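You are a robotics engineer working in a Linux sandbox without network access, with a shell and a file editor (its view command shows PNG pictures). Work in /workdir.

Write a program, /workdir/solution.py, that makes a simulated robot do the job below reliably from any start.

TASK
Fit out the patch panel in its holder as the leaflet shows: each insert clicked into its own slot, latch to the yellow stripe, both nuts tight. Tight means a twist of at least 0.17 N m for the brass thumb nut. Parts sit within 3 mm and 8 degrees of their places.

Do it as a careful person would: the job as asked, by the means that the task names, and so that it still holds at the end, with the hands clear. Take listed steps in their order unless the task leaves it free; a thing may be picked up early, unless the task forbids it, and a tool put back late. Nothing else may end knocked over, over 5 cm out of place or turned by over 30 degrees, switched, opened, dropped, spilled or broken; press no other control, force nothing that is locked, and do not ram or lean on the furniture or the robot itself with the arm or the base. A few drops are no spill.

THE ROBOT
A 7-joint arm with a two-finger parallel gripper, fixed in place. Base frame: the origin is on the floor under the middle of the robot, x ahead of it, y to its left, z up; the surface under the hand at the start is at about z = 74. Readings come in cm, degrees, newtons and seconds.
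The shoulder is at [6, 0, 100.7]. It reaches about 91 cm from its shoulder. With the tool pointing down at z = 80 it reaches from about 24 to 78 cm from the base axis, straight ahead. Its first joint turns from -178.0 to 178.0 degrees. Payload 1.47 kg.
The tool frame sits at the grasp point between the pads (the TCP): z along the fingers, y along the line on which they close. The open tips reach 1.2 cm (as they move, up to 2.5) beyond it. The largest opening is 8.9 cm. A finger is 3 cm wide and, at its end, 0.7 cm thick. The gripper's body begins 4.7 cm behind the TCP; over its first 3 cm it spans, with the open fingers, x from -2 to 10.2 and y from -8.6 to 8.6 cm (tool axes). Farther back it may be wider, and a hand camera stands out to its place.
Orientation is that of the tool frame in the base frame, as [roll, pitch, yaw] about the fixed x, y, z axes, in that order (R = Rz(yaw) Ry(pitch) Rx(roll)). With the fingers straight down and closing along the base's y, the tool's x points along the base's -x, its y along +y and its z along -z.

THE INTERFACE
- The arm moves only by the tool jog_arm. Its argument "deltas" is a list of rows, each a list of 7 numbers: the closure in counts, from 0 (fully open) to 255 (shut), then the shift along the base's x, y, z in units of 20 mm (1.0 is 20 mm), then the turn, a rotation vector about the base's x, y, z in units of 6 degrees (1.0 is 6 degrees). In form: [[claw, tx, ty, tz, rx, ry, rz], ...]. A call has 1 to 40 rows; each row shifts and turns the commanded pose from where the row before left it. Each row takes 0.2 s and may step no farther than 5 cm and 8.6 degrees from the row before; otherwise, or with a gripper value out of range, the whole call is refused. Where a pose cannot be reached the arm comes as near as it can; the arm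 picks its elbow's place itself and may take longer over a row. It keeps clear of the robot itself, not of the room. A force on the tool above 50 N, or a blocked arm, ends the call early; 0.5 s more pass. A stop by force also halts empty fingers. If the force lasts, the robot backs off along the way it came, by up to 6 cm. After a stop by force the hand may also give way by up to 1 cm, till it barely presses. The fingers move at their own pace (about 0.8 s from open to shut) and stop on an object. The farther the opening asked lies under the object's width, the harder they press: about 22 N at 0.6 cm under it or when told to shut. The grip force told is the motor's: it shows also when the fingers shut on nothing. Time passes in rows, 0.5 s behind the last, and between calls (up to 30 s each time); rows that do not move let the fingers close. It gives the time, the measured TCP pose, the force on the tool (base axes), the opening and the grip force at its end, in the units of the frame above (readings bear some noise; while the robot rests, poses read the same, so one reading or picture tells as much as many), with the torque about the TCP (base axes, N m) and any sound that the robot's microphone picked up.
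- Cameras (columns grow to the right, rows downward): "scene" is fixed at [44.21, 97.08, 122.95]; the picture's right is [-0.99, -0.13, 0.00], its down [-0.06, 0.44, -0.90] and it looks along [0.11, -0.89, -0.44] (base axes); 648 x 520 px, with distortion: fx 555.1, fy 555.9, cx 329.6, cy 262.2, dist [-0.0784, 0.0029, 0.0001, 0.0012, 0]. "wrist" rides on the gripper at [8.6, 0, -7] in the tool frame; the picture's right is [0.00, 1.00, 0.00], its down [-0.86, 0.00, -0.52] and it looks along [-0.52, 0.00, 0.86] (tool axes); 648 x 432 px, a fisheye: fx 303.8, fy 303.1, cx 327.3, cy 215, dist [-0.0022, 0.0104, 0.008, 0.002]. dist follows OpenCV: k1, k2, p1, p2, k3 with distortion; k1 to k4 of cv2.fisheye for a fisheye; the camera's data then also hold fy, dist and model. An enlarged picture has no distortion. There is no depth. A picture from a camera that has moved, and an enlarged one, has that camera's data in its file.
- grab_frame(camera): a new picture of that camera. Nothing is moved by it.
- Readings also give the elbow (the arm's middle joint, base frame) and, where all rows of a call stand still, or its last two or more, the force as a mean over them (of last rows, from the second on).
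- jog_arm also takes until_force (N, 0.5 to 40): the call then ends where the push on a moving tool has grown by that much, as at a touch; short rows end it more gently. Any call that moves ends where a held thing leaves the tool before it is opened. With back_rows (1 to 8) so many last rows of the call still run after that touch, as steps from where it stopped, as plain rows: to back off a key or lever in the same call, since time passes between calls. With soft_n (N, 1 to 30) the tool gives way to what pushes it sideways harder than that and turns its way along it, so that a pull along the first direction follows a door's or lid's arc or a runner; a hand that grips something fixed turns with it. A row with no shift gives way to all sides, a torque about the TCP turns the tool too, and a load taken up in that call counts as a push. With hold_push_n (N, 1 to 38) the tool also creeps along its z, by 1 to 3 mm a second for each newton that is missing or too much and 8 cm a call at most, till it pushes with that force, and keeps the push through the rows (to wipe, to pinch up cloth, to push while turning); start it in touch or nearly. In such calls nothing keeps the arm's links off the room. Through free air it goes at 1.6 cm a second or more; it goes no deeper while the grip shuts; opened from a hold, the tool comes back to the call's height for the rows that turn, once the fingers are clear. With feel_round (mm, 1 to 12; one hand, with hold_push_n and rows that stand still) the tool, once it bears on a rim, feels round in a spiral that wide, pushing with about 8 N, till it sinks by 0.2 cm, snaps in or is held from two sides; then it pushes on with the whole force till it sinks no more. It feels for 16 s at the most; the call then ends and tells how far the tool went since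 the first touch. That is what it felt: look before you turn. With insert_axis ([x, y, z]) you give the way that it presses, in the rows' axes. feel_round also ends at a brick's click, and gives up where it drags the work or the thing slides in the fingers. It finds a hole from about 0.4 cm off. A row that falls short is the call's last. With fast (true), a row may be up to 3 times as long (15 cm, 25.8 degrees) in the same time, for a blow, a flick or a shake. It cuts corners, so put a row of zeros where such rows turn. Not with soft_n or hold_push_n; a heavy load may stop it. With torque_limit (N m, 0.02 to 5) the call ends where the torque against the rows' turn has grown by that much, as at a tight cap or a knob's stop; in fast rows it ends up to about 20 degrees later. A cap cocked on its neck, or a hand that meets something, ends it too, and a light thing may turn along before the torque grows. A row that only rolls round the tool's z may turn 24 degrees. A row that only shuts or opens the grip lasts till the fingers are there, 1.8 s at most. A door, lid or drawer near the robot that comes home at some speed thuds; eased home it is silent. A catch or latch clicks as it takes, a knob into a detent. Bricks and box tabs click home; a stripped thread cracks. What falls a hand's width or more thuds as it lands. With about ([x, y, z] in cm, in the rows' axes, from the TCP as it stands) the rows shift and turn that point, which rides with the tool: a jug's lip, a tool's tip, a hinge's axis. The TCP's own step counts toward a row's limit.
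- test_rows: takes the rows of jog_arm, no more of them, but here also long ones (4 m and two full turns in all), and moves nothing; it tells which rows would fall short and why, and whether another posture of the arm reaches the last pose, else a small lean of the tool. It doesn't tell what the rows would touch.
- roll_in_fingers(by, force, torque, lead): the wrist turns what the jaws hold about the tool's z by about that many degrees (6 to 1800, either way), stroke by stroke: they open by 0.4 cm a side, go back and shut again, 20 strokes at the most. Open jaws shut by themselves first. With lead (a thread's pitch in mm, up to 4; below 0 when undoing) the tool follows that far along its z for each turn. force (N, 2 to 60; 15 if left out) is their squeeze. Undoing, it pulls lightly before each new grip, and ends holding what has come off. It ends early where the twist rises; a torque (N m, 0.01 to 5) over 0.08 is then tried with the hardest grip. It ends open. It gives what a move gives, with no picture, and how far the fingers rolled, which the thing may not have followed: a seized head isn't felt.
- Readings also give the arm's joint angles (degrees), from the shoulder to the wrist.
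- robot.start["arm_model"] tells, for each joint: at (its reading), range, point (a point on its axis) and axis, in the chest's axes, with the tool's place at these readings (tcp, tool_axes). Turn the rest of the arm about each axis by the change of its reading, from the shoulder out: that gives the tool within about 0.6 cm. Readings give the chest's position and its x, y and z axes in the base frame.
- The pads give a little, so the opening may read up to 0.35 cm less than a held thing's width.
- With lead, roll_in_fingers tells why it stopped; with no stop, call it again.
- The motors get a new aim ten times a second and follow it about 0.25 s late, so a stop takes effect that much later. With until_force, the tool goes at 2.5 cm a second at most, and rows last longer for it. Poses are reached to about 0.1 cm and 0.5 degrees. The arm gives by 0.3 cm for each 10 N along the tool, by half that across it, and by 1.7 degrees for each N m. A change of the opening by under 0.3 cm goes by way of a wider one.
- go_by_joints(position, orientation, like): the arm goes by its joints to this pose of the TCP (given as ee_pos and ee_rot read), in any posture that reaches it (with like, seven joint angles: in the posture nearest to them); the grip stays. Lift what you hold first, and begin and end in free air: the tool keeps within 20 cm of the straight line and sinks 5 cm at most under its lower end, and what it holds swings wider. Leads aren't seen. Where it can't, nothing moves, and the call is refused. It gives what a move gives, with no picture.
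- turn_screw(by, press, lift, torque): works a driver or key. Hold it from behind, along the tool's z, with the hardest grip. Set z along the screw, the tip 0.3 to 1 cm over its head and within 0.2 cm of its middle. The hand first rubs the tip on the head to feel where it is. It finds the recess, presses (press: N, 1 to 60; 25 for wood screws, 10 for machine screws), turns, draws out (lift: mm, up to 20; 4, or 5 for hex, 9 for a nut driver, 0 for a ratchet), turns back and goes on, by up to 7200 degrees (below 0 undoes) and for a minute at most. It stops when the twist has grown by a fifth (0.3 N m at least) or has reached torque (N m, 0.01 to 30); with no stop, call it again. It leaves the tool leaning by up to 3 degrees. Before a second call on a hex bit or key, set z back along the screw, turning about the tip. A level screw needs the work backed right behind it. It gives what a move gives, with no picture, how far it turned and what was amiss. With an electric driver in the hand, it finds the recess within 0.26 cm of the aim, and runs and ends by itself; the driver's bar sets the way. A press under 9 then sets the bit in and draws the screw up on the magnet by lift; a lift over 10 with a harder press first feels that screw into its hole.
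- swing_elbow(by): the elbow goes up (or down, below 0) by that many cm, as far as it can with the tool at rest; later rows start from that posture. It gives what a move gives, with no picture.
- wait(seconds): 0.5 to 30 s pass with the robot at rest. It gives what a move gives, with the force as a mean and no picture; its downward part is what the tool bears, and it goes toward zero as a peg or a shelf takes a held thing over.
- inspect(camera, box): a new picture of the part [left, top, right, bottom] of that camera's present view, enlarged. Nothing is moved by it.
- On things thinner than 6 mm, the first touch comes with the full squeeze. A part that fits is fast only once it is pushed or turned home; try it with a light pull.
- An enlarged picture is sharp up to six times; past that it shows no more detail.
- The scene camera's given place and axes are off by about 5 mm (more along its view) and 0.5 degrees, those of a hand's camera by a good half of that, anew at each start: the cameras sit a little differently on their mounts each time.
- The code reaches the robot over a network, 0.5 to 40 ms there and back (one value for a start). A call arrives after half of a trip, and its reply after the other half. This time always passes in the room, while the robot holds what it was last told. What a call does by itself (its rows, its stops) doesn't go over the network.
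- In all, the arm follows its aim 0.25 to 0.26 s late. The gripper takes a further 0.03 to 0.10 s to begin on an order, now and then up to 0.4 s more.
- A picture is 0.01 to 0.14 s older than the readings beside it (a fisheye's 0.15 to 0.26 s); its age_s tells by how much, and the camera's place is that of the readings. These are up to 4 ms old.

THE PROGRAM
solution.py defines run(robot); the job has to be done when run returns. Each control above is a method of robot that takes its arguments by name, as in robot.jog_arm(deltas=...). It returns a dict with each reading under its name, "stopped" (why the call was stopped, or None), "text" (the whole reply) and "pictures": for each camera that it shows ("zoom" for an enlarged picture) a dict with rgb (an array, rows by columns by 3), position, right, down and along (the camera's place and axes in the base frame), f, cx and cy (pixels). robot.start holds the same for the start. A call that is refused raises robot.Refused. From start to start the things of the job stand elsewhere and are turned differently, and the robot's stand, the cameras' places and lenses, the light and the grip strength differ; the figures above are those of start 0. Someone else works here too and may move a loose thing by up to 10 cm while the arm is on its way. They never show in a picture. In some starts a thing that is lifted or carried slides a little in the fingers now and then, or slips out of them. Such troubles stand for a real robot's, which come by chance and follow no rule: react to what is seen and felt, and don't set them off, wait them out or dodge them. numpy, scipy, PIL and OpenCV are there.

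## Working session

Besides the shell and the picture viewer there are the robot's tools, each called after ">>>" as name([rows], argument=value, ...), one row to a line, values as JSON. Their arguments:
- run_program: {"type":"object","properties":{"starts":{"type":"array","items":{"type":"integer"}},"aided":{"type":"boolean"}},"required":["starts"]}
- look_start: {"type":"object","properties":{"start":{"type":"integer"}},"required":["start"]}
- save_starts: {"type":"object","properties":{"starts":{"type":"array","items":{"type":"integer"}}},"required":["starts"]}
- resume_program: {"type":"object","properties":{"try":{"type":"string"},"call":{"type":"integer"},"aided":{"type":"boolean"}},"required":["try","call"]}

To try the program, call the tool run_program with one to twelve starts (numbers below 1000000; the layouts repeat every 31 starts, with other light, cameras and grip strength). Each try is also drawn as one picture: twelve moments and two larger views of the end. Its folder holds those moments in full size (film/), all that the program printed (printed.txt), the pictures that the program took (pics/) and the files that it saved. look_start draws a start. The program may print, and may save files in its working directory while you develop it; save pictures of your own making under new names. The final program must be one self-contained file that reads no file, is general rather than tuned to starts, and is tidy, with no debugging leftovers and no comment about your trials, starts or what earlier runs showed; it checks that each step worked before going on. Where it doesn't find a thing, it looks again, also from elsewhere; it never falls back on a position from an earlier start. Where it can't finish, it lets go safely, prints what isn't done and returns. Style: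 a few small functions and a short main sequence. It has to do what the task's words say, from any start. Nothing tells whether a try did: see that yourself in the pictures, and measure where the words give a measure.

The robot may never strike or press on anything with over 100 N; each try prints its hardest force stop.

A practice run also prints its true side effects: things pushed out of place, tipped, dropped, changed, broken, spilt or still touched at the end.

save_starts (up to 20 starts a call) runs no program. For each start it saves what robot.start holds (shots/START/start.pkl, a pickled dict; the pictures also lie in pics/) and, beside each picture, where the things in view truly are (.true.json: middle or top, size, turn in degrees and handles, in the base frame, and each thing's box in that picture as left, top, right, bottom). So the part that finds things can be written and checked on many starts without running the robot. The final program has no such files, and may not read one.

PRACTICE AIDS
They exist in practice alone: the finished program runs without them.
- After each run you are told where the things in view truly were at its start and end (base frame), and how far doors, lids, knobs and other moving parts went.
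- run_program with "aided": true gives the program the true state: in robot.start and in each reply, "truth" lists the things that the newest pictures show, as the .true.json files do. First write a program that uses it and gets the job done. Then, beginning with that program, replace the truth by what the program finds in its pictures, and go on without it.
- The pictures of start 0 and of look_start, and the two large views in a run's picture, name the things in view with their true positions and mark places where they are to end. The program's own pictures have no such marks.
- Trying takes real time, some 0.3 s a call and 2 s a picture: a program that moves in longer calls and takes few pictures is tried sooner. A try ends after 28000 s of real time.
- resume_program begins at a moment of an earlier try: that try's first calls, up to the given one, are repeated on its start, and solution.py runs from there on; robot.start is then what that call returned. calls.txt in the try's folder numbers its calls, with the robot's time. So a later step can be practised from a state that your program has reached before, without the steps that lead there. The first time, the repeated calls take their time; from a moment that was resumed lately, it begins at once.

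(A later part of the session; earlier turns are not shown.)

>>> run_program(starts=[2031,2032,2033,2034,2035,2036,2037,2040,2046])

```text
start 2031: the program ran to its end; ended at 801 s after 496 calls; force stops 0; side effects: none; picture: runs/043_start2031/film.png
truly, at the start (base frame, cm): cable bar middle [45.1, 21.8, 74.5], turned 0.0 degrees; long spacer middle [60.3, 30.0, 75.8], turned 6.0 degrees; long spacer middle [61.4, 2.0, 75.8], turned -76.0 degrees; blue keystone jack middle [68.8, -16.5, 75.6], turned -177.0 degrees; yellow keystone jack middle [61.2, 25.8, 75.6], turned -102.0 degrees; blank insert middle [73.6, -10.9, 75.2], turned -31.0 degrees; red keystone jack middle [65.7, 35.9, 75.6], turned -103.0 degrees; green keystone jack middle [55.1, 14.0, 75.6], turned 59.0 degrees; white keystone jack middle [52.5, 6.3, 75.6], turned 89.0 degrees; blank insert middle [74.5, 21.0, 75.2], turned 98.0 degrees; orange keystone jack middle [53.8, 29.4, 75.6], turned 173.0 degrees; brass thumb nut middle [59.7, 14.8, 74.7], turned 146.0 degrees; brass thumb nut middle [44.5, -7.2, 74.7], turned 1.0 degrees; red t-shirt middle [51.9, 63.0, 77.3]; grey washing basket middle [53.0, 62.4, 76.0], turned -90.0 degrees; patch panel middle [67.5, 11.0, 78.6], turned -90.0 degrees
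truly, at the end (base frame, cm): cable bar middle [67.5, 11.1, 80.3], turned -90.0 degrees; long spacer middle [67.5, 22.4, 78.0], turned -21.0 degrees; long spacer middle [67.5, -0.2, 78.0], turned -179.0 degrees; blue keystone jack middle [67.6, 19.8, 77.0], turned -90.0 degrees; yellow keystone jack middle [67.6, 17.3, 77.0], turned -90.0 degrees; blank insert middle [67.6, 14.8, 76.6], turned -90.0 degrees; red keystone jack middle [67.6, 12.3, 77.0], turned -91.0 degrees; green keystone jack middle [67.6, 9.8, 77.0], turned -90.0 degrees; white keystone jack middle [67.6, 7.3, 77.0], turned -90.0 degrees; blank insert middle [67.6, 4.8, 76.6], turned -90.0 degrees; orange keystone jack middle [67.6, 2.3, 77.0], turned -90.0 degrees; brass thumb nut middle [67.5, -0.2, 81.5], turned 74.0 degrees; brass thumb nut middle [67.5, 22.4, 81.5], turned 174.0 degrees; patch panel middle [67.5, 11.1, 78.6], turned -90.0 degrees; patch panel leaflet middle [88.9, -0.4, 87.3], turned -93.0 degrees; first orange patch plug latch middle [70.5, -27.7, 75.0], turned to -0.0 degrees (shut 0.0, open 8.0)
truly, parts that move: first orange patch plug latch turns from 0 (shut) to 8 (open) degrees: -0 at the start, -0 to -0 on the way, -0 at the end
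blank: the fingers are empty

start 2032: the program ran to its end; ended at 788 s after 492 calls; force stops 0; side effects: none; picture: runs/043_start2032/film.png
truly, at the start (base frame, cm): cable bar middle [54.3, 31.0, 74.5], turned -90.0 degrees; long spacer middle [44.5, 26.6, 75.8], turned -31.0 degrees; long spacer middle [54.1, 14.3, 75.8], turned 23.0 degrees; blue keystone jack middle [80.8, -4.0, 75.6], turned -39.0 degrees; yellow keystone jack middle [40.3, 14.7, 75.6], turned -177.0 degrees; blank insert middle [47.5, 13.7, 75.2], turned -131.0 degrees; red keystone jack middle [39.5, 27.9, 75.6], turned 9.0 degrees; green keystone jack middle [60.5, 5.6, 75.6], turned 140.0 degrees; white keystone jack middle [73.8, 3.0, 75.6], turned -116.0 degrees; blank insert middle [68.2, 45.5, 75.2], turned -125.0 degrees; orange keystone jack middle [50.7, 53.9, 75.6], turned 26.0 degrees; brass thumb nut middle [47.9, 18.7, 74.7], turned -158.0 degrees; brass thumb nut middle [68.0, 12.1, 74.7], turned -29.0 degrees; orange patch lead middle [54.5, -17.3, 74.3]; first orange patch plug middle [64.1, -12.7, 74.5], turned -90.0 degrees; second orange patch plug middle [64.1, -21.9, 74.5], turned -90.0 degrees
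truly, at the end (base frame, cm): cable bar middle [62.5, 25.9, 80.3], turned -90.0 degrees; long spacer middle [62.5, 14.6, 78.0], turned -24.0 degrees; long spacer middle [62.5, 37.2, 78.0], turned 23.0 degrees; blue keystone jack middle [62.6, 34.7, 77.0], turned -90.0 degrees; yellow keystone jack middle [62.6, 32.2, 77.0], turned -90.0 degrees; blank insert middle [62.6, 29.7, 76.6], turned -90.0 degrees; red keystone jack middle [62.6, 27.2, 77.0], turned -90.0 degrees; green keystone jack middle [62.6, 24.7, 77.0], turned -90.0 degrees; white keystone jack middle [62.6, 22.2, 77.0], turned -90.0 degrees; blank insert middle [62.6, 19.7, 76.6], turned -90.0 degrees; orange keystone jack middle [62.6, 17.2, 77.0], turned -90.0 degrees; brass thumb nut middle [62.5, 37.3, 81.5], turned 175.0 degrees; brass thumb nut middle [62.5, 14.7, 81.5], turned 51.0 degrees; patch panel middle [62.5, 26.0, 78.6], turned -90.0 degrees; patch panel leaflet middle [86.3, 28.2, 87.3], turned -93.0 degrees; first orange patch plug latch middle [65.5, -12.7, 75.0], turned to -0.0 degrees (shut 0.0, open 8.0)
truly, parts that move: first orange patch plug latch turns from 0 (shut) to 8 (open) degrees: -0 at the start, -0 to -0 on the way, -0 at the end; second orange patch plug latch turns from 0 (shut) to 8 (open) degrees: -0 at the start, -0 to -0 on the way, -0 at the end
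bar: the fingers are empty

start 2033: the program ran to its end; ended at 746 s after 462 calls; force stops 0; side effects: none; picture: runs/043_start2033/film.png
truly, at the start (base frame, cm): cable bar middle [58.1, 1.6, 74.5], turned 178.0 degrees; long spacer middle [72.8, 42.5, 75.8], turned 59.0 degrees; long spacer middle [75.9, -1.8, 75.8], turned -21.0 degrees; blue keystone jack middle [71.3, -4.1, 75.6], turned 153.0 degrees; yellow keystone jack middle [50.0, 24.6, 75.6], turned -11.0 degrees; blank insert middle [41.8, 5.4, 75.2], turned 145.0 degrees; red keystone jack middle [40.6, 38.6, 75.6], turned 151.0 degrees; green keystone jack middle [58.9, 25.9, 75.6], turned 110.0 degrees; white keystone jack middle [75.4, 16.5, 75.6], turned 120.0 degrees; blank insert middle [39.2, 27.7, 75.2], turned -131.0 degrees; orange keystone jack middle [56.6, 41.8, 75.6], turned -133.0 degrees; brass thumb nut middle [74.5, 29.2, 74.7], turned 140.0 degrees; brass thumb nut middle [56.3, 13.9, 74.7], turned 90.0 degrees
truly, at the end (base frame, cm): cable bar middle [67.5, 21.1, 80.3], turned 90.0 degrees; long spacer middle [67.4, 9.8, 78.0], turned 94.0 degrees; long spacer middle [67.6, 32.3, 78.0], turned -33.0 degrees; blue keystone jack middle [67.6, 29.8, 77.0], turned -90.0 degrees; yellow keystone jack middle [67.6, 27.3, 77.0], turned -90.0 degrees; blank insert middle [67.6, 14.8, 76.6], turned -90.0 degrees; red keystone jack middle [67.6, 22.3, 77.0], turned -90.0 degrees; green keystone jack middle [67.6, 19.8, 77.0], turned -90.0 degrees; white keystone jack middle [67.6, 17.3, 77.0], turned -90.0 degrees; blank insert middle [67.6, 24.8, 76.6], turned -90.0 degrees; orange keystone jack middle [67.6, 12.3, 77.0], turned -90.0 degrees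; brass thumb nut middle [67.5, 9.8, 81.5], turned -132.0 degrees; brass thumb nut middle [67.5, 32.4, 81.5], turned -105.0 degrees; patch panel middle [67.5, 21.1, 78.6], turned -90.0 degrees; patch panel leaflet middle [92.6, 23.9, 87.3], turned -94.0 degrees; first orange patch plug latch middle [70.5, -17.7, 75.0], turned to -0.0 degrees (shut 0.0, open 8.0)
truly, parts that move: first orange patch plug latch turns from 0 (shut) to 8 (open) degrees: -0 at the start, -0 to -0 on the way, -0 at the end
blank: the fingers are empty

start 2034: the program ran to its end; ended at 703 s after 471 calls; force stops 0; side effects: none; picture: runs/043_start2034/film.png
truly, at the start (base frame, cm): cable bar middle [53.7, 23.9, 74.5], turned -81.0 degrees; long spacer middle [44.2, 35.2, 75.8], turned 163.0 degrees; long spacer middle [55.1, 7.8, 75.8], turned -95.0 degrees; blue keystone jack middle [56.5, -2.6, 75.6], turned 134.0 degrees; yellow keystone jack middle [51.0, 40.0, 75.6], turned 35.0 degrees; blank insert middle [69.0, 20.9, 75.2], turned 34.0 degrees; red keystone jack middle [44.1, 31.0, 75.6], turned 150.0 degrees; green keystone jack middle [70.3, 26.3, 75.6], turned -154.0 degrees; white keystone jack middle [43.5, -0.9, 75.6], turned 136.0 degrees; blank insert middle [57.7, 43.7, 75.2], turned 41.0 degrees; orange keystone jack middle [46.8, 15.7, 75.6], turned -91.0 degrees; brass thumb nut middle [66.1, 41.9, 74.7], turned -167.0 degrees; brass thumb nut middle [35.1, 11.9, 74.7], turned 119.0 degrees; orange patch lead middle [54.5, -22.3, 74.3]; first orange patch plug middle [64.1, -17.7, 74.5], turned -90.0 degrees; second orange patch plug middle [64.1, -26.9, 74.5], turned -90.0 degrees
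truly, at the end (base frame, cm): cable bar middle [62.6, 20.9, 80.3], turned -90.0 degrees; long spacer middle [62.6, 9.7, 78.0], turned 156.0 degrees; long spacer middle [62.6, 32.3, 78.0], turned -86.0 degrees; blue keystone jack middle [62.6, 29.7, 77.0], turned -90.0 degrees; yellow keystone jack middle [62.6, 27.2, 77.0], turned -90.0 degrees; blank insert middle [62.6, 14.7, 76.6], turned -90.0 degrees; red keystone jack middle [62.6, 22.2, 77.0], turned -90.0 degrees; green keystone jack middle [62.6, 19.7, 77.0], turned -90.0 degrees; white keystone jack middle [62.6, 17.2, 77.0], turned -90.0 degrees; blank insert middle [62.6, 24.7, 76.6], turned -90.0 degrees; orange keystone jack middle [62.6, 12.2, 77.0], turned -90.0 degrees; brass thumb nut middle [62.6, 9.7, 81.5], turned -179.0 degrees; brass thumb nut middle [62.5, 32.3, 81.5], turned -88.0 degrees; patch panel middle [62.5, 21.0, 78.6], turned -90.0 degrees; patch panel leaflet middle [85.1, 24.6, 87.3], turned -86.0 degrees; first orange patch plug latch middle [65.5, -17.7, 75.0], turned to -0.0 degrees (shut 0.0, open 8.0)
truly, parts that move: first orange patch plug latch turns from 0 (shut) to 8 (open) degrees: -0 at the start, -0 to -0 on the way, -0 at the end; second orange patch plug latch turns from 0 (shut) to 8 (open) degrees: -0 at the start, -0 to -0 on the way, -0 at the end

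start 2035: the program ran to its end; ended at 3686 s after 1266 calls; force stops 0; side effects: none; picture: runs/043_start2035/film.png
truly, at the start (base frame, cm): cable bar middle [60.9, 20.8, 74.5], turned -89.0 degrees; long spacer middle [75.0, 15.0, 75.8], turned 81.0 degrees; long spacer middle [57.0, 11.9, 75.8], turned 65.0 degrees; blue keystone jack middle [49.6, 5.3, 75.6], turned -123.0 degrees; yellow keystone jack middle [67.8, 31.9, 75.6], turned 163.0 degrees; blank insert middle [75.7, 8.3, 75.2], turned -59.0 degrees; red keystone jack middle [74.4, 37.0, 75.6], turned -96.0 degrees; green keystone jack middle [57.5, -13.1, 75.6], turned 119.0 degrees; white keystone jack middle [54.0, 1.4, 75.6], turned 83.0 degrees; blank insert middle [55.8, 29.6, 75.2], turned -110.0 degrees; orange keystone jack middle [75.1, -2.6, 75.6], turned 70.0 degrees; brass thumb nut middle [56.7, 41.1, 74.7], turned 163.0 degrees; brass thumb nut middle [65.6, -17.7, 74.7], turned -8.0 degrees
truly, at the end (base frame, cm): cable bar middle [60.9, 20.8, 74.5], turned -89.0 degrees; long spacer middle [75.0, 15.0, 75.8], turned 81.0 degrees; long spacer middle [57.0, 11.9, 75.8], turned 65.0 degrees; blue keystone jack middle [67.6, 24.8, 77.0], turned -90.0 degrees; yellow keystone jack middle [67.6, 22.3, 77.0], turned -90.0 degrees; blank insert middle [75.7, 8.3, 75.2], turned -59.0 degrees; red keystone jack middle [67.6, 17.3, 77.0], turned -90.0 degrees; green keystone jack middle [67.6, 14.8, 77.0], turned -90.0 degrees; white keystone jack middle [67.6, 12.3, 77.0], turned -89.0 degrees; blank insert middle [67.6, 19.8, 76.6], turned -90.0 degrees; orange keystone jack middle [67.6, 7.3, 77.0], turned -90.0 degrees; brass thumb nut middle [56.7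, 41.1, 74.7], turned 163.0 degrees; brass thumb nut middle [65.6, -17.7, 74.7], turned -8.0 degrees; orange patch lead middle [59.5, -27.3, 74.3]; first orange patch plug middle [69.1, -22.7, 74.5], turned -90.0 degrees; first orange patch plug latch middle [70.5, -22.7, 75.0], turned to -0.0 degrees (shut 0.0, open 8.0)
truly, parts that move: first orange patch plug latch turns from 0 (shut) to 8 (open) degrees: -0 at the start, -0 to -0 on the way, -0 at the end
blank: the fingers are empty
blank: the blank is nowhere to be seen
blank: the blank is nowhere to be seen
blank: the blank is nowhere to be seen
blank: the blank is nowhere to be seen
blank: the blank is nowhere to be seen
blank: the blank is nowhere to be seen
blank: the blank is nowhere to be seen
Stopped: the blank could not be fitted.
Not done: blank, spacer, spacer, bar, nut, nut.

start 2036: the program ran to its end; ended at 722 s after 446 calls; force stops 0; side effects: none; picture: runs/043_start2036/film.png
truly, at the start (base frame, cm): cable bar middle [68.8, 21.2, 74.5], turned -90.0 degrees; long spacer middle [54.5, 43.8, 75.8], turned 132.0 degrees; long spacer middle [46.0, 33.0, 75.8], turned 112.0 degrees; blue keystone jack middle [47.0, 16.5, 75.6], turned 62.0 degrees; yellow keystone jack middle [53.6, 28.4, 75.6], turned 149.0 degrees; blank insert middle [54.1, -0.5, 75.2], turned -120.0 degrees; red keystone jack middle [64.6, 42.1, 75.6], turned -22.0 degrees; green keystone jack middle [76.3, 3.0, 75.6], turned 158.0 degrees; white keystone jack middle [57.0, 4.0, 75.6], turned -33.0 degrees; blank insert middle [44.8, 28.1, 75.2], turned 160.0 degrees; orange keystone jack middle [61.9, 47.7, 75.6], turned 51.0 degrees; brass thumb nut middle [69.8, 41.2, 74.7],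 turned -54.0 degrees; brass thumb nut middle [80.9, 3.2, 74.7], turned -37.0 degrees; patch panel middle [62.5, 26.0, 78.6], turned -90.0 degrees
truly, at the end (base frame, cm): cable bar middle [62.5, 26.0, 80.3], turned -90.0 degrees; long spacer middle [62.4, 14.7, 78.0], turned 128.0 degrees; long spacer middle [62.5, 37.2, 78.0], turned 94.0 degrees; blue keystone jack middle [62.6, 34.7, 77.0], turned -90.0 degrees; yellow keystone jack middle [62.6, 32.2, 77.0], turned -90.0 degrees; blank insert middle [62.6, 19.7, 76.6], turned -90.0 degrees; red keystone jack middle [62.6, 27.2, 77.0], turned -90.0 degrees; green keystone jack middle [62.6, 24.7, 77.0], turned -90.0 degrees; white keystone jack middle [62.6, 22.2, 77.0], turned -90.0 degrees; blank insert middle [62.6, 29.7, 76.6], turned -90.0 degrees; orange keystone jack middle [62.6, 17.2, 77.0], turned -90.0 degrees; brass thumb nut middle [62.5, 14.7, 81.5], turned -21.0 degrees; brass thumb nut middle [62.5, 37.3, 81.5], turned 169.0 degrees; patch panel middle [62.5, 26.0, 78.6], turned -90.0 degrees; patch panel leaflet middle [87.2, 28.5, 87.3], turned -83.0 degrees; first orange patch plug latch middle [65.5, -12.7, 75.0], turned to -0.0 degrees (shut 0.0, open 8.0)
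truly, parts that move: first orange patch plug latch turns from 0 (shut) to 8 (open) degrees: -0 at the start, -0 to -0 on the way, -0 at the end; second orange patch plug latch turns from 0 (shut) to 8 (open) degrees: -0 at the start, -0 to -0 on the way, -0 at the end

start 2037: the program ran to its end; ended at 1055 s after 604 calls; force stops 0; side effects: none; picture: runs/043_start2037/film.png
truly, at the start (base frame, cm): cable bar middle [39.6, -4.5, 74.5], turned 71.0 degrees; long spacer middle [73.0, 34.9, 75.8], turned 166.0 degrees; long spacer middle [55.4, 8.9, 75.8], turned 73.0 degrees; blue keystone jack middle [70.9, -9.2, 75.6], turned -31.0 degrees; yellow keystone jack middle [56.2, 33.0, 75.6], turned 16.0 degrees; blank insert middle [45.8, 14.6, 75.2], turned -52.0 degrees; red keystone jack middle [69.0, 26.1, 75.6], turned -21.0 degrees; green keystone jack middle [53.0, -8.1, 75.6], turned 25.0 degrees; white keystone jack middle [58.6, -8.5, 75.6], turned 28.0 degrees; blank insert middle [51.5, 30.3, 75.2], turned -149.0 degrees; orange keystone jack middle [42.2, 19.5, 75.6], turned 65.0 degrees; brass thumb nut middle [61.5, 34.0, 74.7], turned 100.0 degrees; brass thumb nut middle [59.1, -14.3, 74.7], turned 13.0 degrees; patch panel middle [62.5, 11.0, 78.6], turned -90.0 degrees; orange patch lead middle [54.5, -32.3, 74.3]; first orange patch plug middle [64.1, -27.7, 74.5], turned -90.0 degrees
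truly, at the end (base frame, cm): cable bar middle [62.5, 11.0, 80.3], turned 90.0 degrees; long spacer middle [62.5, -0.2, 78.0], turned 23.0 degrees; long spacer middle [62.5, 22.3, 78.0], turned 74.0 degrees; blue keystone jack middle [62.6, 19.8, 77.0], turned -90.0 degrees; yellow keystone jack middle [62.6, 17.3, 77.0], turned -90.0 degrees; blank insert middle [62.6, 14.8, 76.6], turned -90.0 degrees; red keystone jack middle [62.6, 12.3, 77.0], turned -90.0 degrees; green keystone jack middle [62.6, 9.8, 77.0], turned -90.0 degrees; white keystone jack middle [62.6, 7.3, 77.0], turned -90.0 degrees; blank insert middle [62.6, 4.8, 76.6], turned -90.0 degrees; orange keystone jack middle [62.6, 2.3, 77.0], turned -90.0 degrees; brass thumb nut middle [62.5, -0.3, 81.5], turned 46.0 degrees; brass thumb nut middle [62.5, 22.3, 81.5], turned -161.0 degrees; patch panel middle [62.5, 11.0, 78.6], turned -90.0 degrees; patch panel leaflet middle [87.5, 13.0, 87.3], turned -97.0 degrees; first orange patch plug latch middle [65.5, -27.7, 75.0], turned to -0.0 degrees (shut 0.0, open 8.0)
truly, parts that move: first orange patch plug latch turns from 0 (shut) to 8 (open) degrees: -0 at the start, -0 to -0 on the way, -0 at the end
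red jack: the fingers are empty
yellow jack: the fingers are empty
blank: the fingers are empty

start 2040: the program ran to its end; ended at 1002 s after 605 calls; force stops 0; side effects: none; picture: runs/043_start2040/film.png
truly, at the start (base frame, cm): cable bar middle [64.1, 9.8, 74.5], turned -87.0 degrees; long spacer middle [78.6, 39.9, 75.8], turned -102.0 degrees; long spacer middle [76.3, -9.1, 75.8], turned 163.0 degrees; blue keystone jack middle [59.7, 38.2, 75.6], turned -104.0 degrees; yellow keystone jack middle [48.9, 33.9, 75.6], turned 17.0 degrees; blank insert middle [58.3, 15.8, 75.2], turned -57.0 degrees; red keystone jack middle [65.8, 40.4, 75.6], turned 30.0 degrees; green keystone jack middle [80.9, 13.1, 75.6], turned 151.0 degrees; white keystone jack middle [80.3, -2.0, 75.6], turned 156.0 degrees; blank insert middle [53.7, 11.7, 75.2], turned 8.0 degrees; orange keystone jack middle [82.4, 42.5, 75.6], turned 0.0 degrees; brass thumb nut middle [64.2, 35.2, 74.7], turned -99.0 degrees; brass thumb nut middle [64.9, -14.3, 74.7], turned -171.0 degrees; orange patch lead middle [64.5, -27.3, 74.3]; first orange patch plug middle [74.1, -22.7, 74.5], turned -90.0 degrees; second orange patch plug middle [74.1, -31.9, 74.5], turned -90.0 degrees
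truly, at the end (base frame, cm): cable bar middle [72.4, 16.0, 80.3], turned -90.0 degrees; long spacer middle [72.5, 4.8, 78.0], turned 165.0 degrees; long spacer middle [72.6, 27.3, 78.0], turned 173.0 degrees; blue keystone jack middle [72.6, 24.8, 77.0], turned -90.0 degrees; yellow keystone jack middle [72.6, 22.3, 77.0], turned -90.0 degrees; blank insert middle [72.6, 19.8, 76.6], turned -90.0 degrees; red keystone jack middle [72.6, 17.3, 77.0], turned -90.0 degrees; green keystone jack middle [72.6, 14.8, 77.0], turned -90.0 degrees; white keystone jack middle [72.6, 12.3, 77.0], turned -90.0 degrees; blank insert middle [72.6, 9.8, 76.6], turned -90.0 degrees; orange keystone jack middle [72.6, 7.3, 77.0], turned -90.0 degrees; brass thumb nut middle [64.2, 35.2, 74.7], turned -99.0 degrees; brass thumb nut middle [35.1, 25.5, 75.2], turned 117.0 degrees; patch panel middle [72.5, 16.0, 78.6], turned -90.0 degrees; patch panel leaflet middle [94.8, 10.1, 87.3], turned -89.0 degrees; red t-shirt middle [56.9, 68.0, 77.3]
truly, parts that move: first orange patch plug latch turns from 0 (shut) to 8 (open) degrees: -0 at the start, -0 to -0 on the way, -0 at the end
nut: the fingers are empty
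nut: the nut is nowhere to be seen
nut: the nut is nowhere to be seen
nut: the nut is nowhere to be seen
nut: the nut is nowhere to be seen
nut: the nut is nowhere to be seen
nut: the nut is nowhere to be seen
nut: the nut is nowhere to be seen
Stopped: the nut could not be fitted.
Not done: nut, nut.

start 2046: the program ran to its end; ended at 591 s after 371 calls; force stops 0; side effects: none; picture: runs/043_start2046/film.png
truly, at the start (base frame, cm): cable bar middle [54.6, 26.7, 74.5], turned -87.0 degrees; long spacer middle [47.8, 20.0, 75.8], turned -70.0 degrees; long spacer middle [51.9, -4.2, 75.8], turned 163.0 degrees; blue keystone jack middle [49.9, -0.3, 75.6], turned 156.0 degrees; yellow keystone jack middle [69.9, 44.3, 75.6], turned 150.0 degrees; blank insert middle [69.9, 30.5, 75.2], turned -165.0 degrees; red keystone jack middle [47.5, 24.0, 75.6], turned -62.0 degrees; green keystone jack middle [59.1, 5.3, 75.6], turned -117.0 degrees; white keystone jack middle [37.5, 11.7, 75.6], turned -146.0 degrees; blank insert middle [48.0, 15.0, 75.2], turned 69.0 degrees; orange keystone jack middle [39.1, 37.1, 75.6], turned 160.0 degrees; brass thumb nut middle [51.4, 45.5, 74.7], turned -92.0 degrees; brass thumb nut middle [70.9, 1.7, 74.7], turned 163.0 degrees; orange patch lead middle [54.5, -22.3, 74.3]; first orange patch plug middle [64.1, -17.7, 74.5], turned -90.0 degrees; second orange patch plug middle [64.1, -26.9, 74.5], turned -90.0 degrees
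truly, at the end (base frame, cm): cable bar middle [62.5, 21.1, 80.3], turned -90.0 degrees; long spacer middle [62.5, 9.8, 78.0], turned -62.0 degrees; long spacer middle [62.6, 32.3, 78.0], turned 178.0 degrees; blue keystone jack middle [62.6, 29.8, 77.0], turned -90.0 degrees; yellow keystone jack middle [62.6, 27.3, 77.0], turned -90.0 degrees; blank insert middle [62.6, 14.8, 76.6], turned -90.0 degrees; red keystone jack middle [62.6, 22.3, 77.0], turned -90.0 degrees; green keystone jack middle [62.6, 19.8, 77.0], turned -90.0 degrees; white keystone jack middle [62.6, 17.3, 77.0], turned -90.0 degrees; blank insert middle [62.6, 24.8, 76.6], turned -90.0 degrees; orange keystone jack middle [62.6, 12.3, 77.0], turned -90.0 degrees; brass thumb nut middle [62.5, 32.4, 81.5], turned -132.0 degrees; brass thumb nut middle [62.5, 9.8, 81.5], turned 113.0 degrees; patch panel middle [62.5, 21.1, 78.6], turned -90.0 degrees; patch panel leaflet middle [87.1, 26.9, 87.3], turned -97.0 degrees; first orange patch plug latch middle [65.5, -17.7, 75.0], turned to -0.0 degrees (shut 0.0, open 8.0)
truly, parts that move: first orange patch plug latch turns from 0 (shut) to 8 (open) degrees: -0 at the start, -0 to -0 on the way, -0 at the end; second orange patch plug latch turns from 0 (shut) to 8 (open) degrees: -0 at the start, -0 to -0 on the way, -0 at the end
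```

```bash
cd /workdir; ls; ls runs | tail -12; wc -l src/*.py; cat src/i_lost.py src/z_main.py
```

```text
build.sh
data
dev.py
lib0.py
pics
runs
sheet.py
shots
solution.py
src
start0
tmp
042_start2028
042_start2029
042_start2030
043_start2031
043_start2032
043_start2033
043_start2034
043_start2035
043_start2036
043_start2037
043_start2040
043_start2046
  110 src/a_geom.py
   53 src/b_view.py
  407 src/c_parts.py
  115 src/d_panel.py
  174 src/e_arm.py
  184 src/f_cell.py
  294 src/g_pick.py
  127 src/h_fit.py
  202 src/i_lost.py
   33 src/x_data.py
   76 src/y_debug.py
   41 src/z_main.py
 1816 total
# ---------------------------------------------------------------- parts that have fallen

HEIGHTS = (1.3, 3.5, 5.7, 7.9)
REACHES = (0.25, 0.2, 0.15, 0.1, 0.07)


def attitudes(kind):
    """Orientations that cover all the ways in which that kind of part can lie."""
    if kind == "bar":
        return [pose(yaw=yaw, pitch=pitch, roll=roll) for yaw, pitch, roll
                in product(range(0, 360, 8), (-20, -10, 0, 10, 20), (-45, 0, 45, 90))]
    count, spins = (400, [0]) if kind in ROUND else (170, range(0, 180, 15))
    tilts = np.degrees(np.arccos(np.linspace(-1, 1, count)))
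    return [pose(yaw=137.5 * k, pitch=tilt) @ pose(yaw=spin)
            for k, tilt in enumerate(tilts) for spin in spins]


def tumbled(T, x):
    """T shifted and turned in its own axes (x[3:] in tens of degrees)."""
    return T @ nudge(x * (1, 1, 1, 10, 10, 10))


def borne(cell, spot):
    """The points round a spot at which a part's middle would rest on something."""
    points = spot + 0.22 * np.array(list(product(range(-6, 7), range(-6, 7), range(-5, 5))))
    clear = np.min([distances(*thing, points) for thing in cell.things()], axis=0)
    return points[abs(np.minimum(clear, points[:, 2] - cell.table) - 1.15) < 0.75]


def rated(pictures, kind, T):
    weights, matches = np.transpose([edges.rate(kind, T) for edges in pictures])
    return Part(kind, T, match=np.median(matches), weight=weights.sum())


def best_fits(parts):
    return sorted((part for part in parts if part.match > 0.37), key=lambda part: -part.weight)


def fit_freely(pictures, kind, points, guesses):
    """The parts, of any tilt, that fit the pictures at one of the points or guesses; best first."""
    centre, found = points.mean(axis=0), []
    for turn in attitudes(kind):
        T = turn @ pose(-Part(kind, np.eye(4)).landmark)
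        scores = sum(edges.scores(kind, pose(centre) @ T, points - centre, 3) for edges in pictures)
        found.append((scores.max(), pose(points[scores.argmax()]) @ T))
    guesses = guesses + [T for _, T in sorted(found, key=lambda fit: -fit[0])[:40]]
    return best_fits(rated(pictures, kind, refined(pictures, kind, T, tumbled, 6, REACHES))
                     for T in guesses)


def level_bars(pictures, bars, table):
    """Near each of these bars, the best fits that lie on the table: flat, and on a side."""
    for bar, (roll, height) in product(bars, ((0, 0.5), (90, 0.7))):
        at, yaw = (*bar.landmark[:2], table + height), heading(bar.pose[:3, 0])
        T = max((pose(at, yaw + turn / 2, 0, roll) @ pose((0, 0, -0.5)) for turn in range(-10, 11)),
                key=lambda T: rated(pictures, "bar", T).weight)
        yield rated(pictures, "bar", refined(pictures, "bar", T, on_table, 3, (0.4, *REACHES)))


def right_way_up(views, part):
    """A spacer's or the bar's pose with its top up; on its side, the bar's tie slots tell."""
    def brightness(T):
        slots = place(T, [(x - STUD_X[0], 0.7 * np.sign(T[2, 1]), 0.37) for x in SLOT_X[:5]])
        return sum(sample(view.rgb, view.project(slots)).sum() for view in views)

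    poses = (part.pose, part.pose @ pose((0, 0, part.shape.hull[:, 2].max()), roll=180))
    on_side = part.kind == "bar" and abs(part.tilt - 90) < 45
    return min(poses, key=brightness if on_side else lambda T: -T[2, 2])


def examine(cell, spots, seats, news=None):
    """Looks at some spots from all sides; gives the stray part if it is at one of them."""
    kind, views = cell.stray.kind, []
    points = np.concatenate([borne(cell, spot) for spot in spots])
    if not len(points):
        return None
    centre = points.mean(axis=0)
    for turn, slant in ((25, 25), (105, 12), (180, 25), (-70, 18)):
        with suppress(Trouble):
            span, distance = (28, 28) if kind == "bar" else (13, 21)
            views.append(cell.picture(centre, span, distance, turn=turn, slant=slant))
    if len(views) < 2:
        return None
    known = [part for part in cell.loose + cell.fitted if "bar" not in (kind, part.kind)]
    pictures = [Edges(view, centre, covered(view, known)) for view in views]
    guesses = [raised(cell.panel @ seat, height) for seat in seats for height in (0.1, 0.6)
               if apart(cell.panel @ seat, pose(centre)) < 2.5]
    fits = fit_freely(pictures, kind, points, guesses)
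    if kind == "bar":
        fits = best_fits([*fits, *level_bars(pictures, fits[:4], cell.table)])
    fits = [part for part in fits if gap(PANEL, cell.panel, [part.middle]) > 0.15
            and part.hull[:, 2].min() > cell.table - 0.7]
    part = next((part for part in fits if not news or news.confirm(part)), None)
    if not part:
        return None
    part.colour = colour_name(np.concatenate([
        tint(edges.view.rgb[silhouette(edges.view, part.hull) & (edges.open > 0)])
        for edges in pictures]) - cell.table_tint)
    if kind in ("spacer", "bar"):
        part.pose = right_way_up(views, part)
    return part if part.name == cell.stray.name and part.colour in COLOURS[kind] else None


class News(Edges):
    """The edges that one of the first pictures shows in addition when it is taken again."""

    def __init__(self, cell, before):
        self.table, point = cell.table, before.subject[0]
        cell.travel(before.tool)
        cell.arm.grip(before.opening)
        view = cell.arm.zoom(*before.subject)
        super().__init__(view, point, covered(view, cell.loose + cell.fitted))
        alike = [part for part in cell.first_parts if part.name == cell.stray.name]
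        old = Edges(before, point, covered(before, alike))
        self.pixels = np.float32(np.dstack(np.meshgrid(*map(np.arange, view.rgb.shape[1::-1]))))
        then = np.float32([before.project(view.ground(row, self.table + 1)) for row in self.pixels])
        self.before, layers = sample(old.detail, then), []
        self.shown = (before.shows(then, self.scale) & view.shows(self.pixels, self.scale)
                      & (sample(np.float32(covered(before, [])), then) == 0))
        for layer, old_layer in zip(self.maps, old.maps):
            known = cv2.dilate(sample(old_layer + 40 * old.open, then), np.ones((3, 3)))
            fresh = (layer + 40 * self.open - 1.5 * known).clip(0) * self.shown / 100
            layers.append(np.float16(cv2.GaussianBlur(fresh, (0, 0), 0.6 * self.scale)))
        self.fresh = np.sort(layers, axis=0)[:9].mean(axis=0, dtype=np.float32)

    def confirm(self, part):
        """Whether the picture has changed where that part would be."""
        inside = silhouette(self.view, part.hull) & (self.open > 0) & self.shown
        likeness = max(unit(self.detail[inside]) @ unit(np.roll(self.before, shift, (0, 1))[inside])
                       for shift in product(range(-4, 5), repeat=2))
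        return inside.sum() > self.scale ** 2 and likeness < 0.52

    def places(self, gather):
        """For each of the clearest changes, the spots on its line of sight."""
        fresh, found = self.fresh.copy(), []
        while fresh.max() > 0.06 and len(found) < 3:
            pixel = self.pixels.reshape(-1, 2)[fresh.argmax()]
            for _ in range(4 if gather else 1):
                near = np.linalg.norm(self.pixels - pixel, axis=-1) < 3.4 * self.scale
                pixel = np.average(self.pixels[near], 0, (fresh[near] - 0.03).clip(1e-6))
            fresh[near] = 0
            found.append([self.view.ground(pixel, self.table + height) for height in HEIGHTS])
        return found


def track_down(cell, seats):
    """Finds the stray part where the table has changed, or under where it was last."""
    stray, last = cell.stray, cell.stray.landmark
    under = [np.r_[last[:2], cell.table + height] for height in HEIGHTS]
    if stray.hull[:, 2].min() < cell.table + 0.6 and (part := examine(cell, under[:1], seats)):
        return part
    tiles = sorted(cell.first_views, key=lambda view: np.linalg.norm(view.subject[0] - last))
    for before in tiles:
        with suppress(Trouble):
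            news = News(cell, before)
            places = sorted(news.places(stray.kind != "bar"),
                            key=lambda spots: np.linalg.norm(spots[0] - last))
            for spots in places + [under] * (before is tiles[0]):
                if part := examine(cell, spots, seats, news):
                    return part
    raise Trouble(f"the {stray.name} is nowhere to be seen")


def grip_in_seat(cell, part, seats):
    """Grips a part that has fallen into the mouth of its seat; tells whether it is there."""
    for seat in seats:
        x, y, z = place(inverse(cell.panel @ seat), part.middle) - Part(part.kind, np.eye(4)).middle
        along = abs((cell.panel @ seat)[:3, 0] @ part.pose[:3, 0]) > 0.96 or part.kind in ROUND
        if along and np.hypot(x, y) < 0.55 and z < ENTRY_HEIGHT[part.kind] - 0.3 and part.tilt < 25:
            part = replace(part, pose=raised(cell.panel @ seat, max(z, 0)))
            grasps = [replace(grasp, pose=within_reach(grasp.pose, slack=1), spare=room, cost=-room)
                      for grasp in fitting_grasps(part) for room in (SPARE, 2 * SPARE)]
            return take(cell, part, grasps, cell.obstacles(but=STUDS))
    return False


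def take(cell, part, grasps, obstacles):
    """Takes up a part with the best of these grasps; tells whether any of them has room."""
    grasp = best_grasp(cell, grasps, obstacles)
    if grasp.cost < np.inf:
        cell.arm.grip(grasp.opening)
        cell.travel(raised(hover_for(cell, grasp), 2))
        close_on(cell, part, grasp)
    return grasp.cost < np.inf


def retrieve(cell, seats):
    """Stands the stray part up on the table, unless it has fallen right into its seat."""
    for _ in range(7):
        part = cell.stray = track_down(cell, seats)
        standing = part.tilt < 8 and part.hull[:, 2].min() < cell.table + 0.3
        if standing:
            cell.loose.append(replace(part, pose=upright(part.pose, cell.table)))
        if standing or grip_in_seat(cell, part, seats):
            cell.stray = None
            return
        taken = take(cell, part, moving_grasps(part, cell.panel), cell.obstacles())
        cell.stray = set_down(cell) if taken else drag(cell, part)
        cell.arm.face(heading(cell.stray.middle - SHOULDER))
    raise Trouble(f"the {cell.stray.name} could not be stood up")


# ---------------------------------------------------------------- the job

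def free_hand(cell):
    """Sets down what the hand holds, notes a part that has left it, and draws back."""
    arm = cell.arm
    if cell.held:
        cell.stray = set_down(cell) if arm.holding else let_go(cell)
    elif arm.claw == SHUT:
        arm.grip(arm.width + SPARE)
    arm.move(within_reach(raised(arm.aim, max(cell.table + 13 - arm.aim[2, 3], 0))))


def persist(cell, name, x, z):
    """Fits one part; after a mishap or an unreadable picture it puts things right and retries."""
    cell.arm.heard = ""
    for attempt in range(8):
        try:
            if attempt:
                free_hand(cell)
            if cell.stray:
                retrieve(cell, seats_for(name.split()[-1], x, z))
            return fit_part(cell, name, x, z)
        except (Trouble, cv2.error, ValueError) as trouble:
            print(f"{name}: {trouble}")
    free_hand(cell)
    raise Trouble(f"the {name} could not be fitted")


def run(robot):
    arm, undone = Arm(robot), list(STEPS)
    try:
        cell = locate_panel(arm)
        cell.survey()
        for step in STEPS:
            if persist(cell, *step):
                undone.remove(step)
        cell.travel(cell.viewpoint(cell.panel[:3, 3], 34))
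    except (Trouble, robot.Refused) as trouble:
        print(f"Stopped: {trouble}.")
    if undone:
        print(f"Not done: {', '.join(name for name, _, _ in undone)}.")
```

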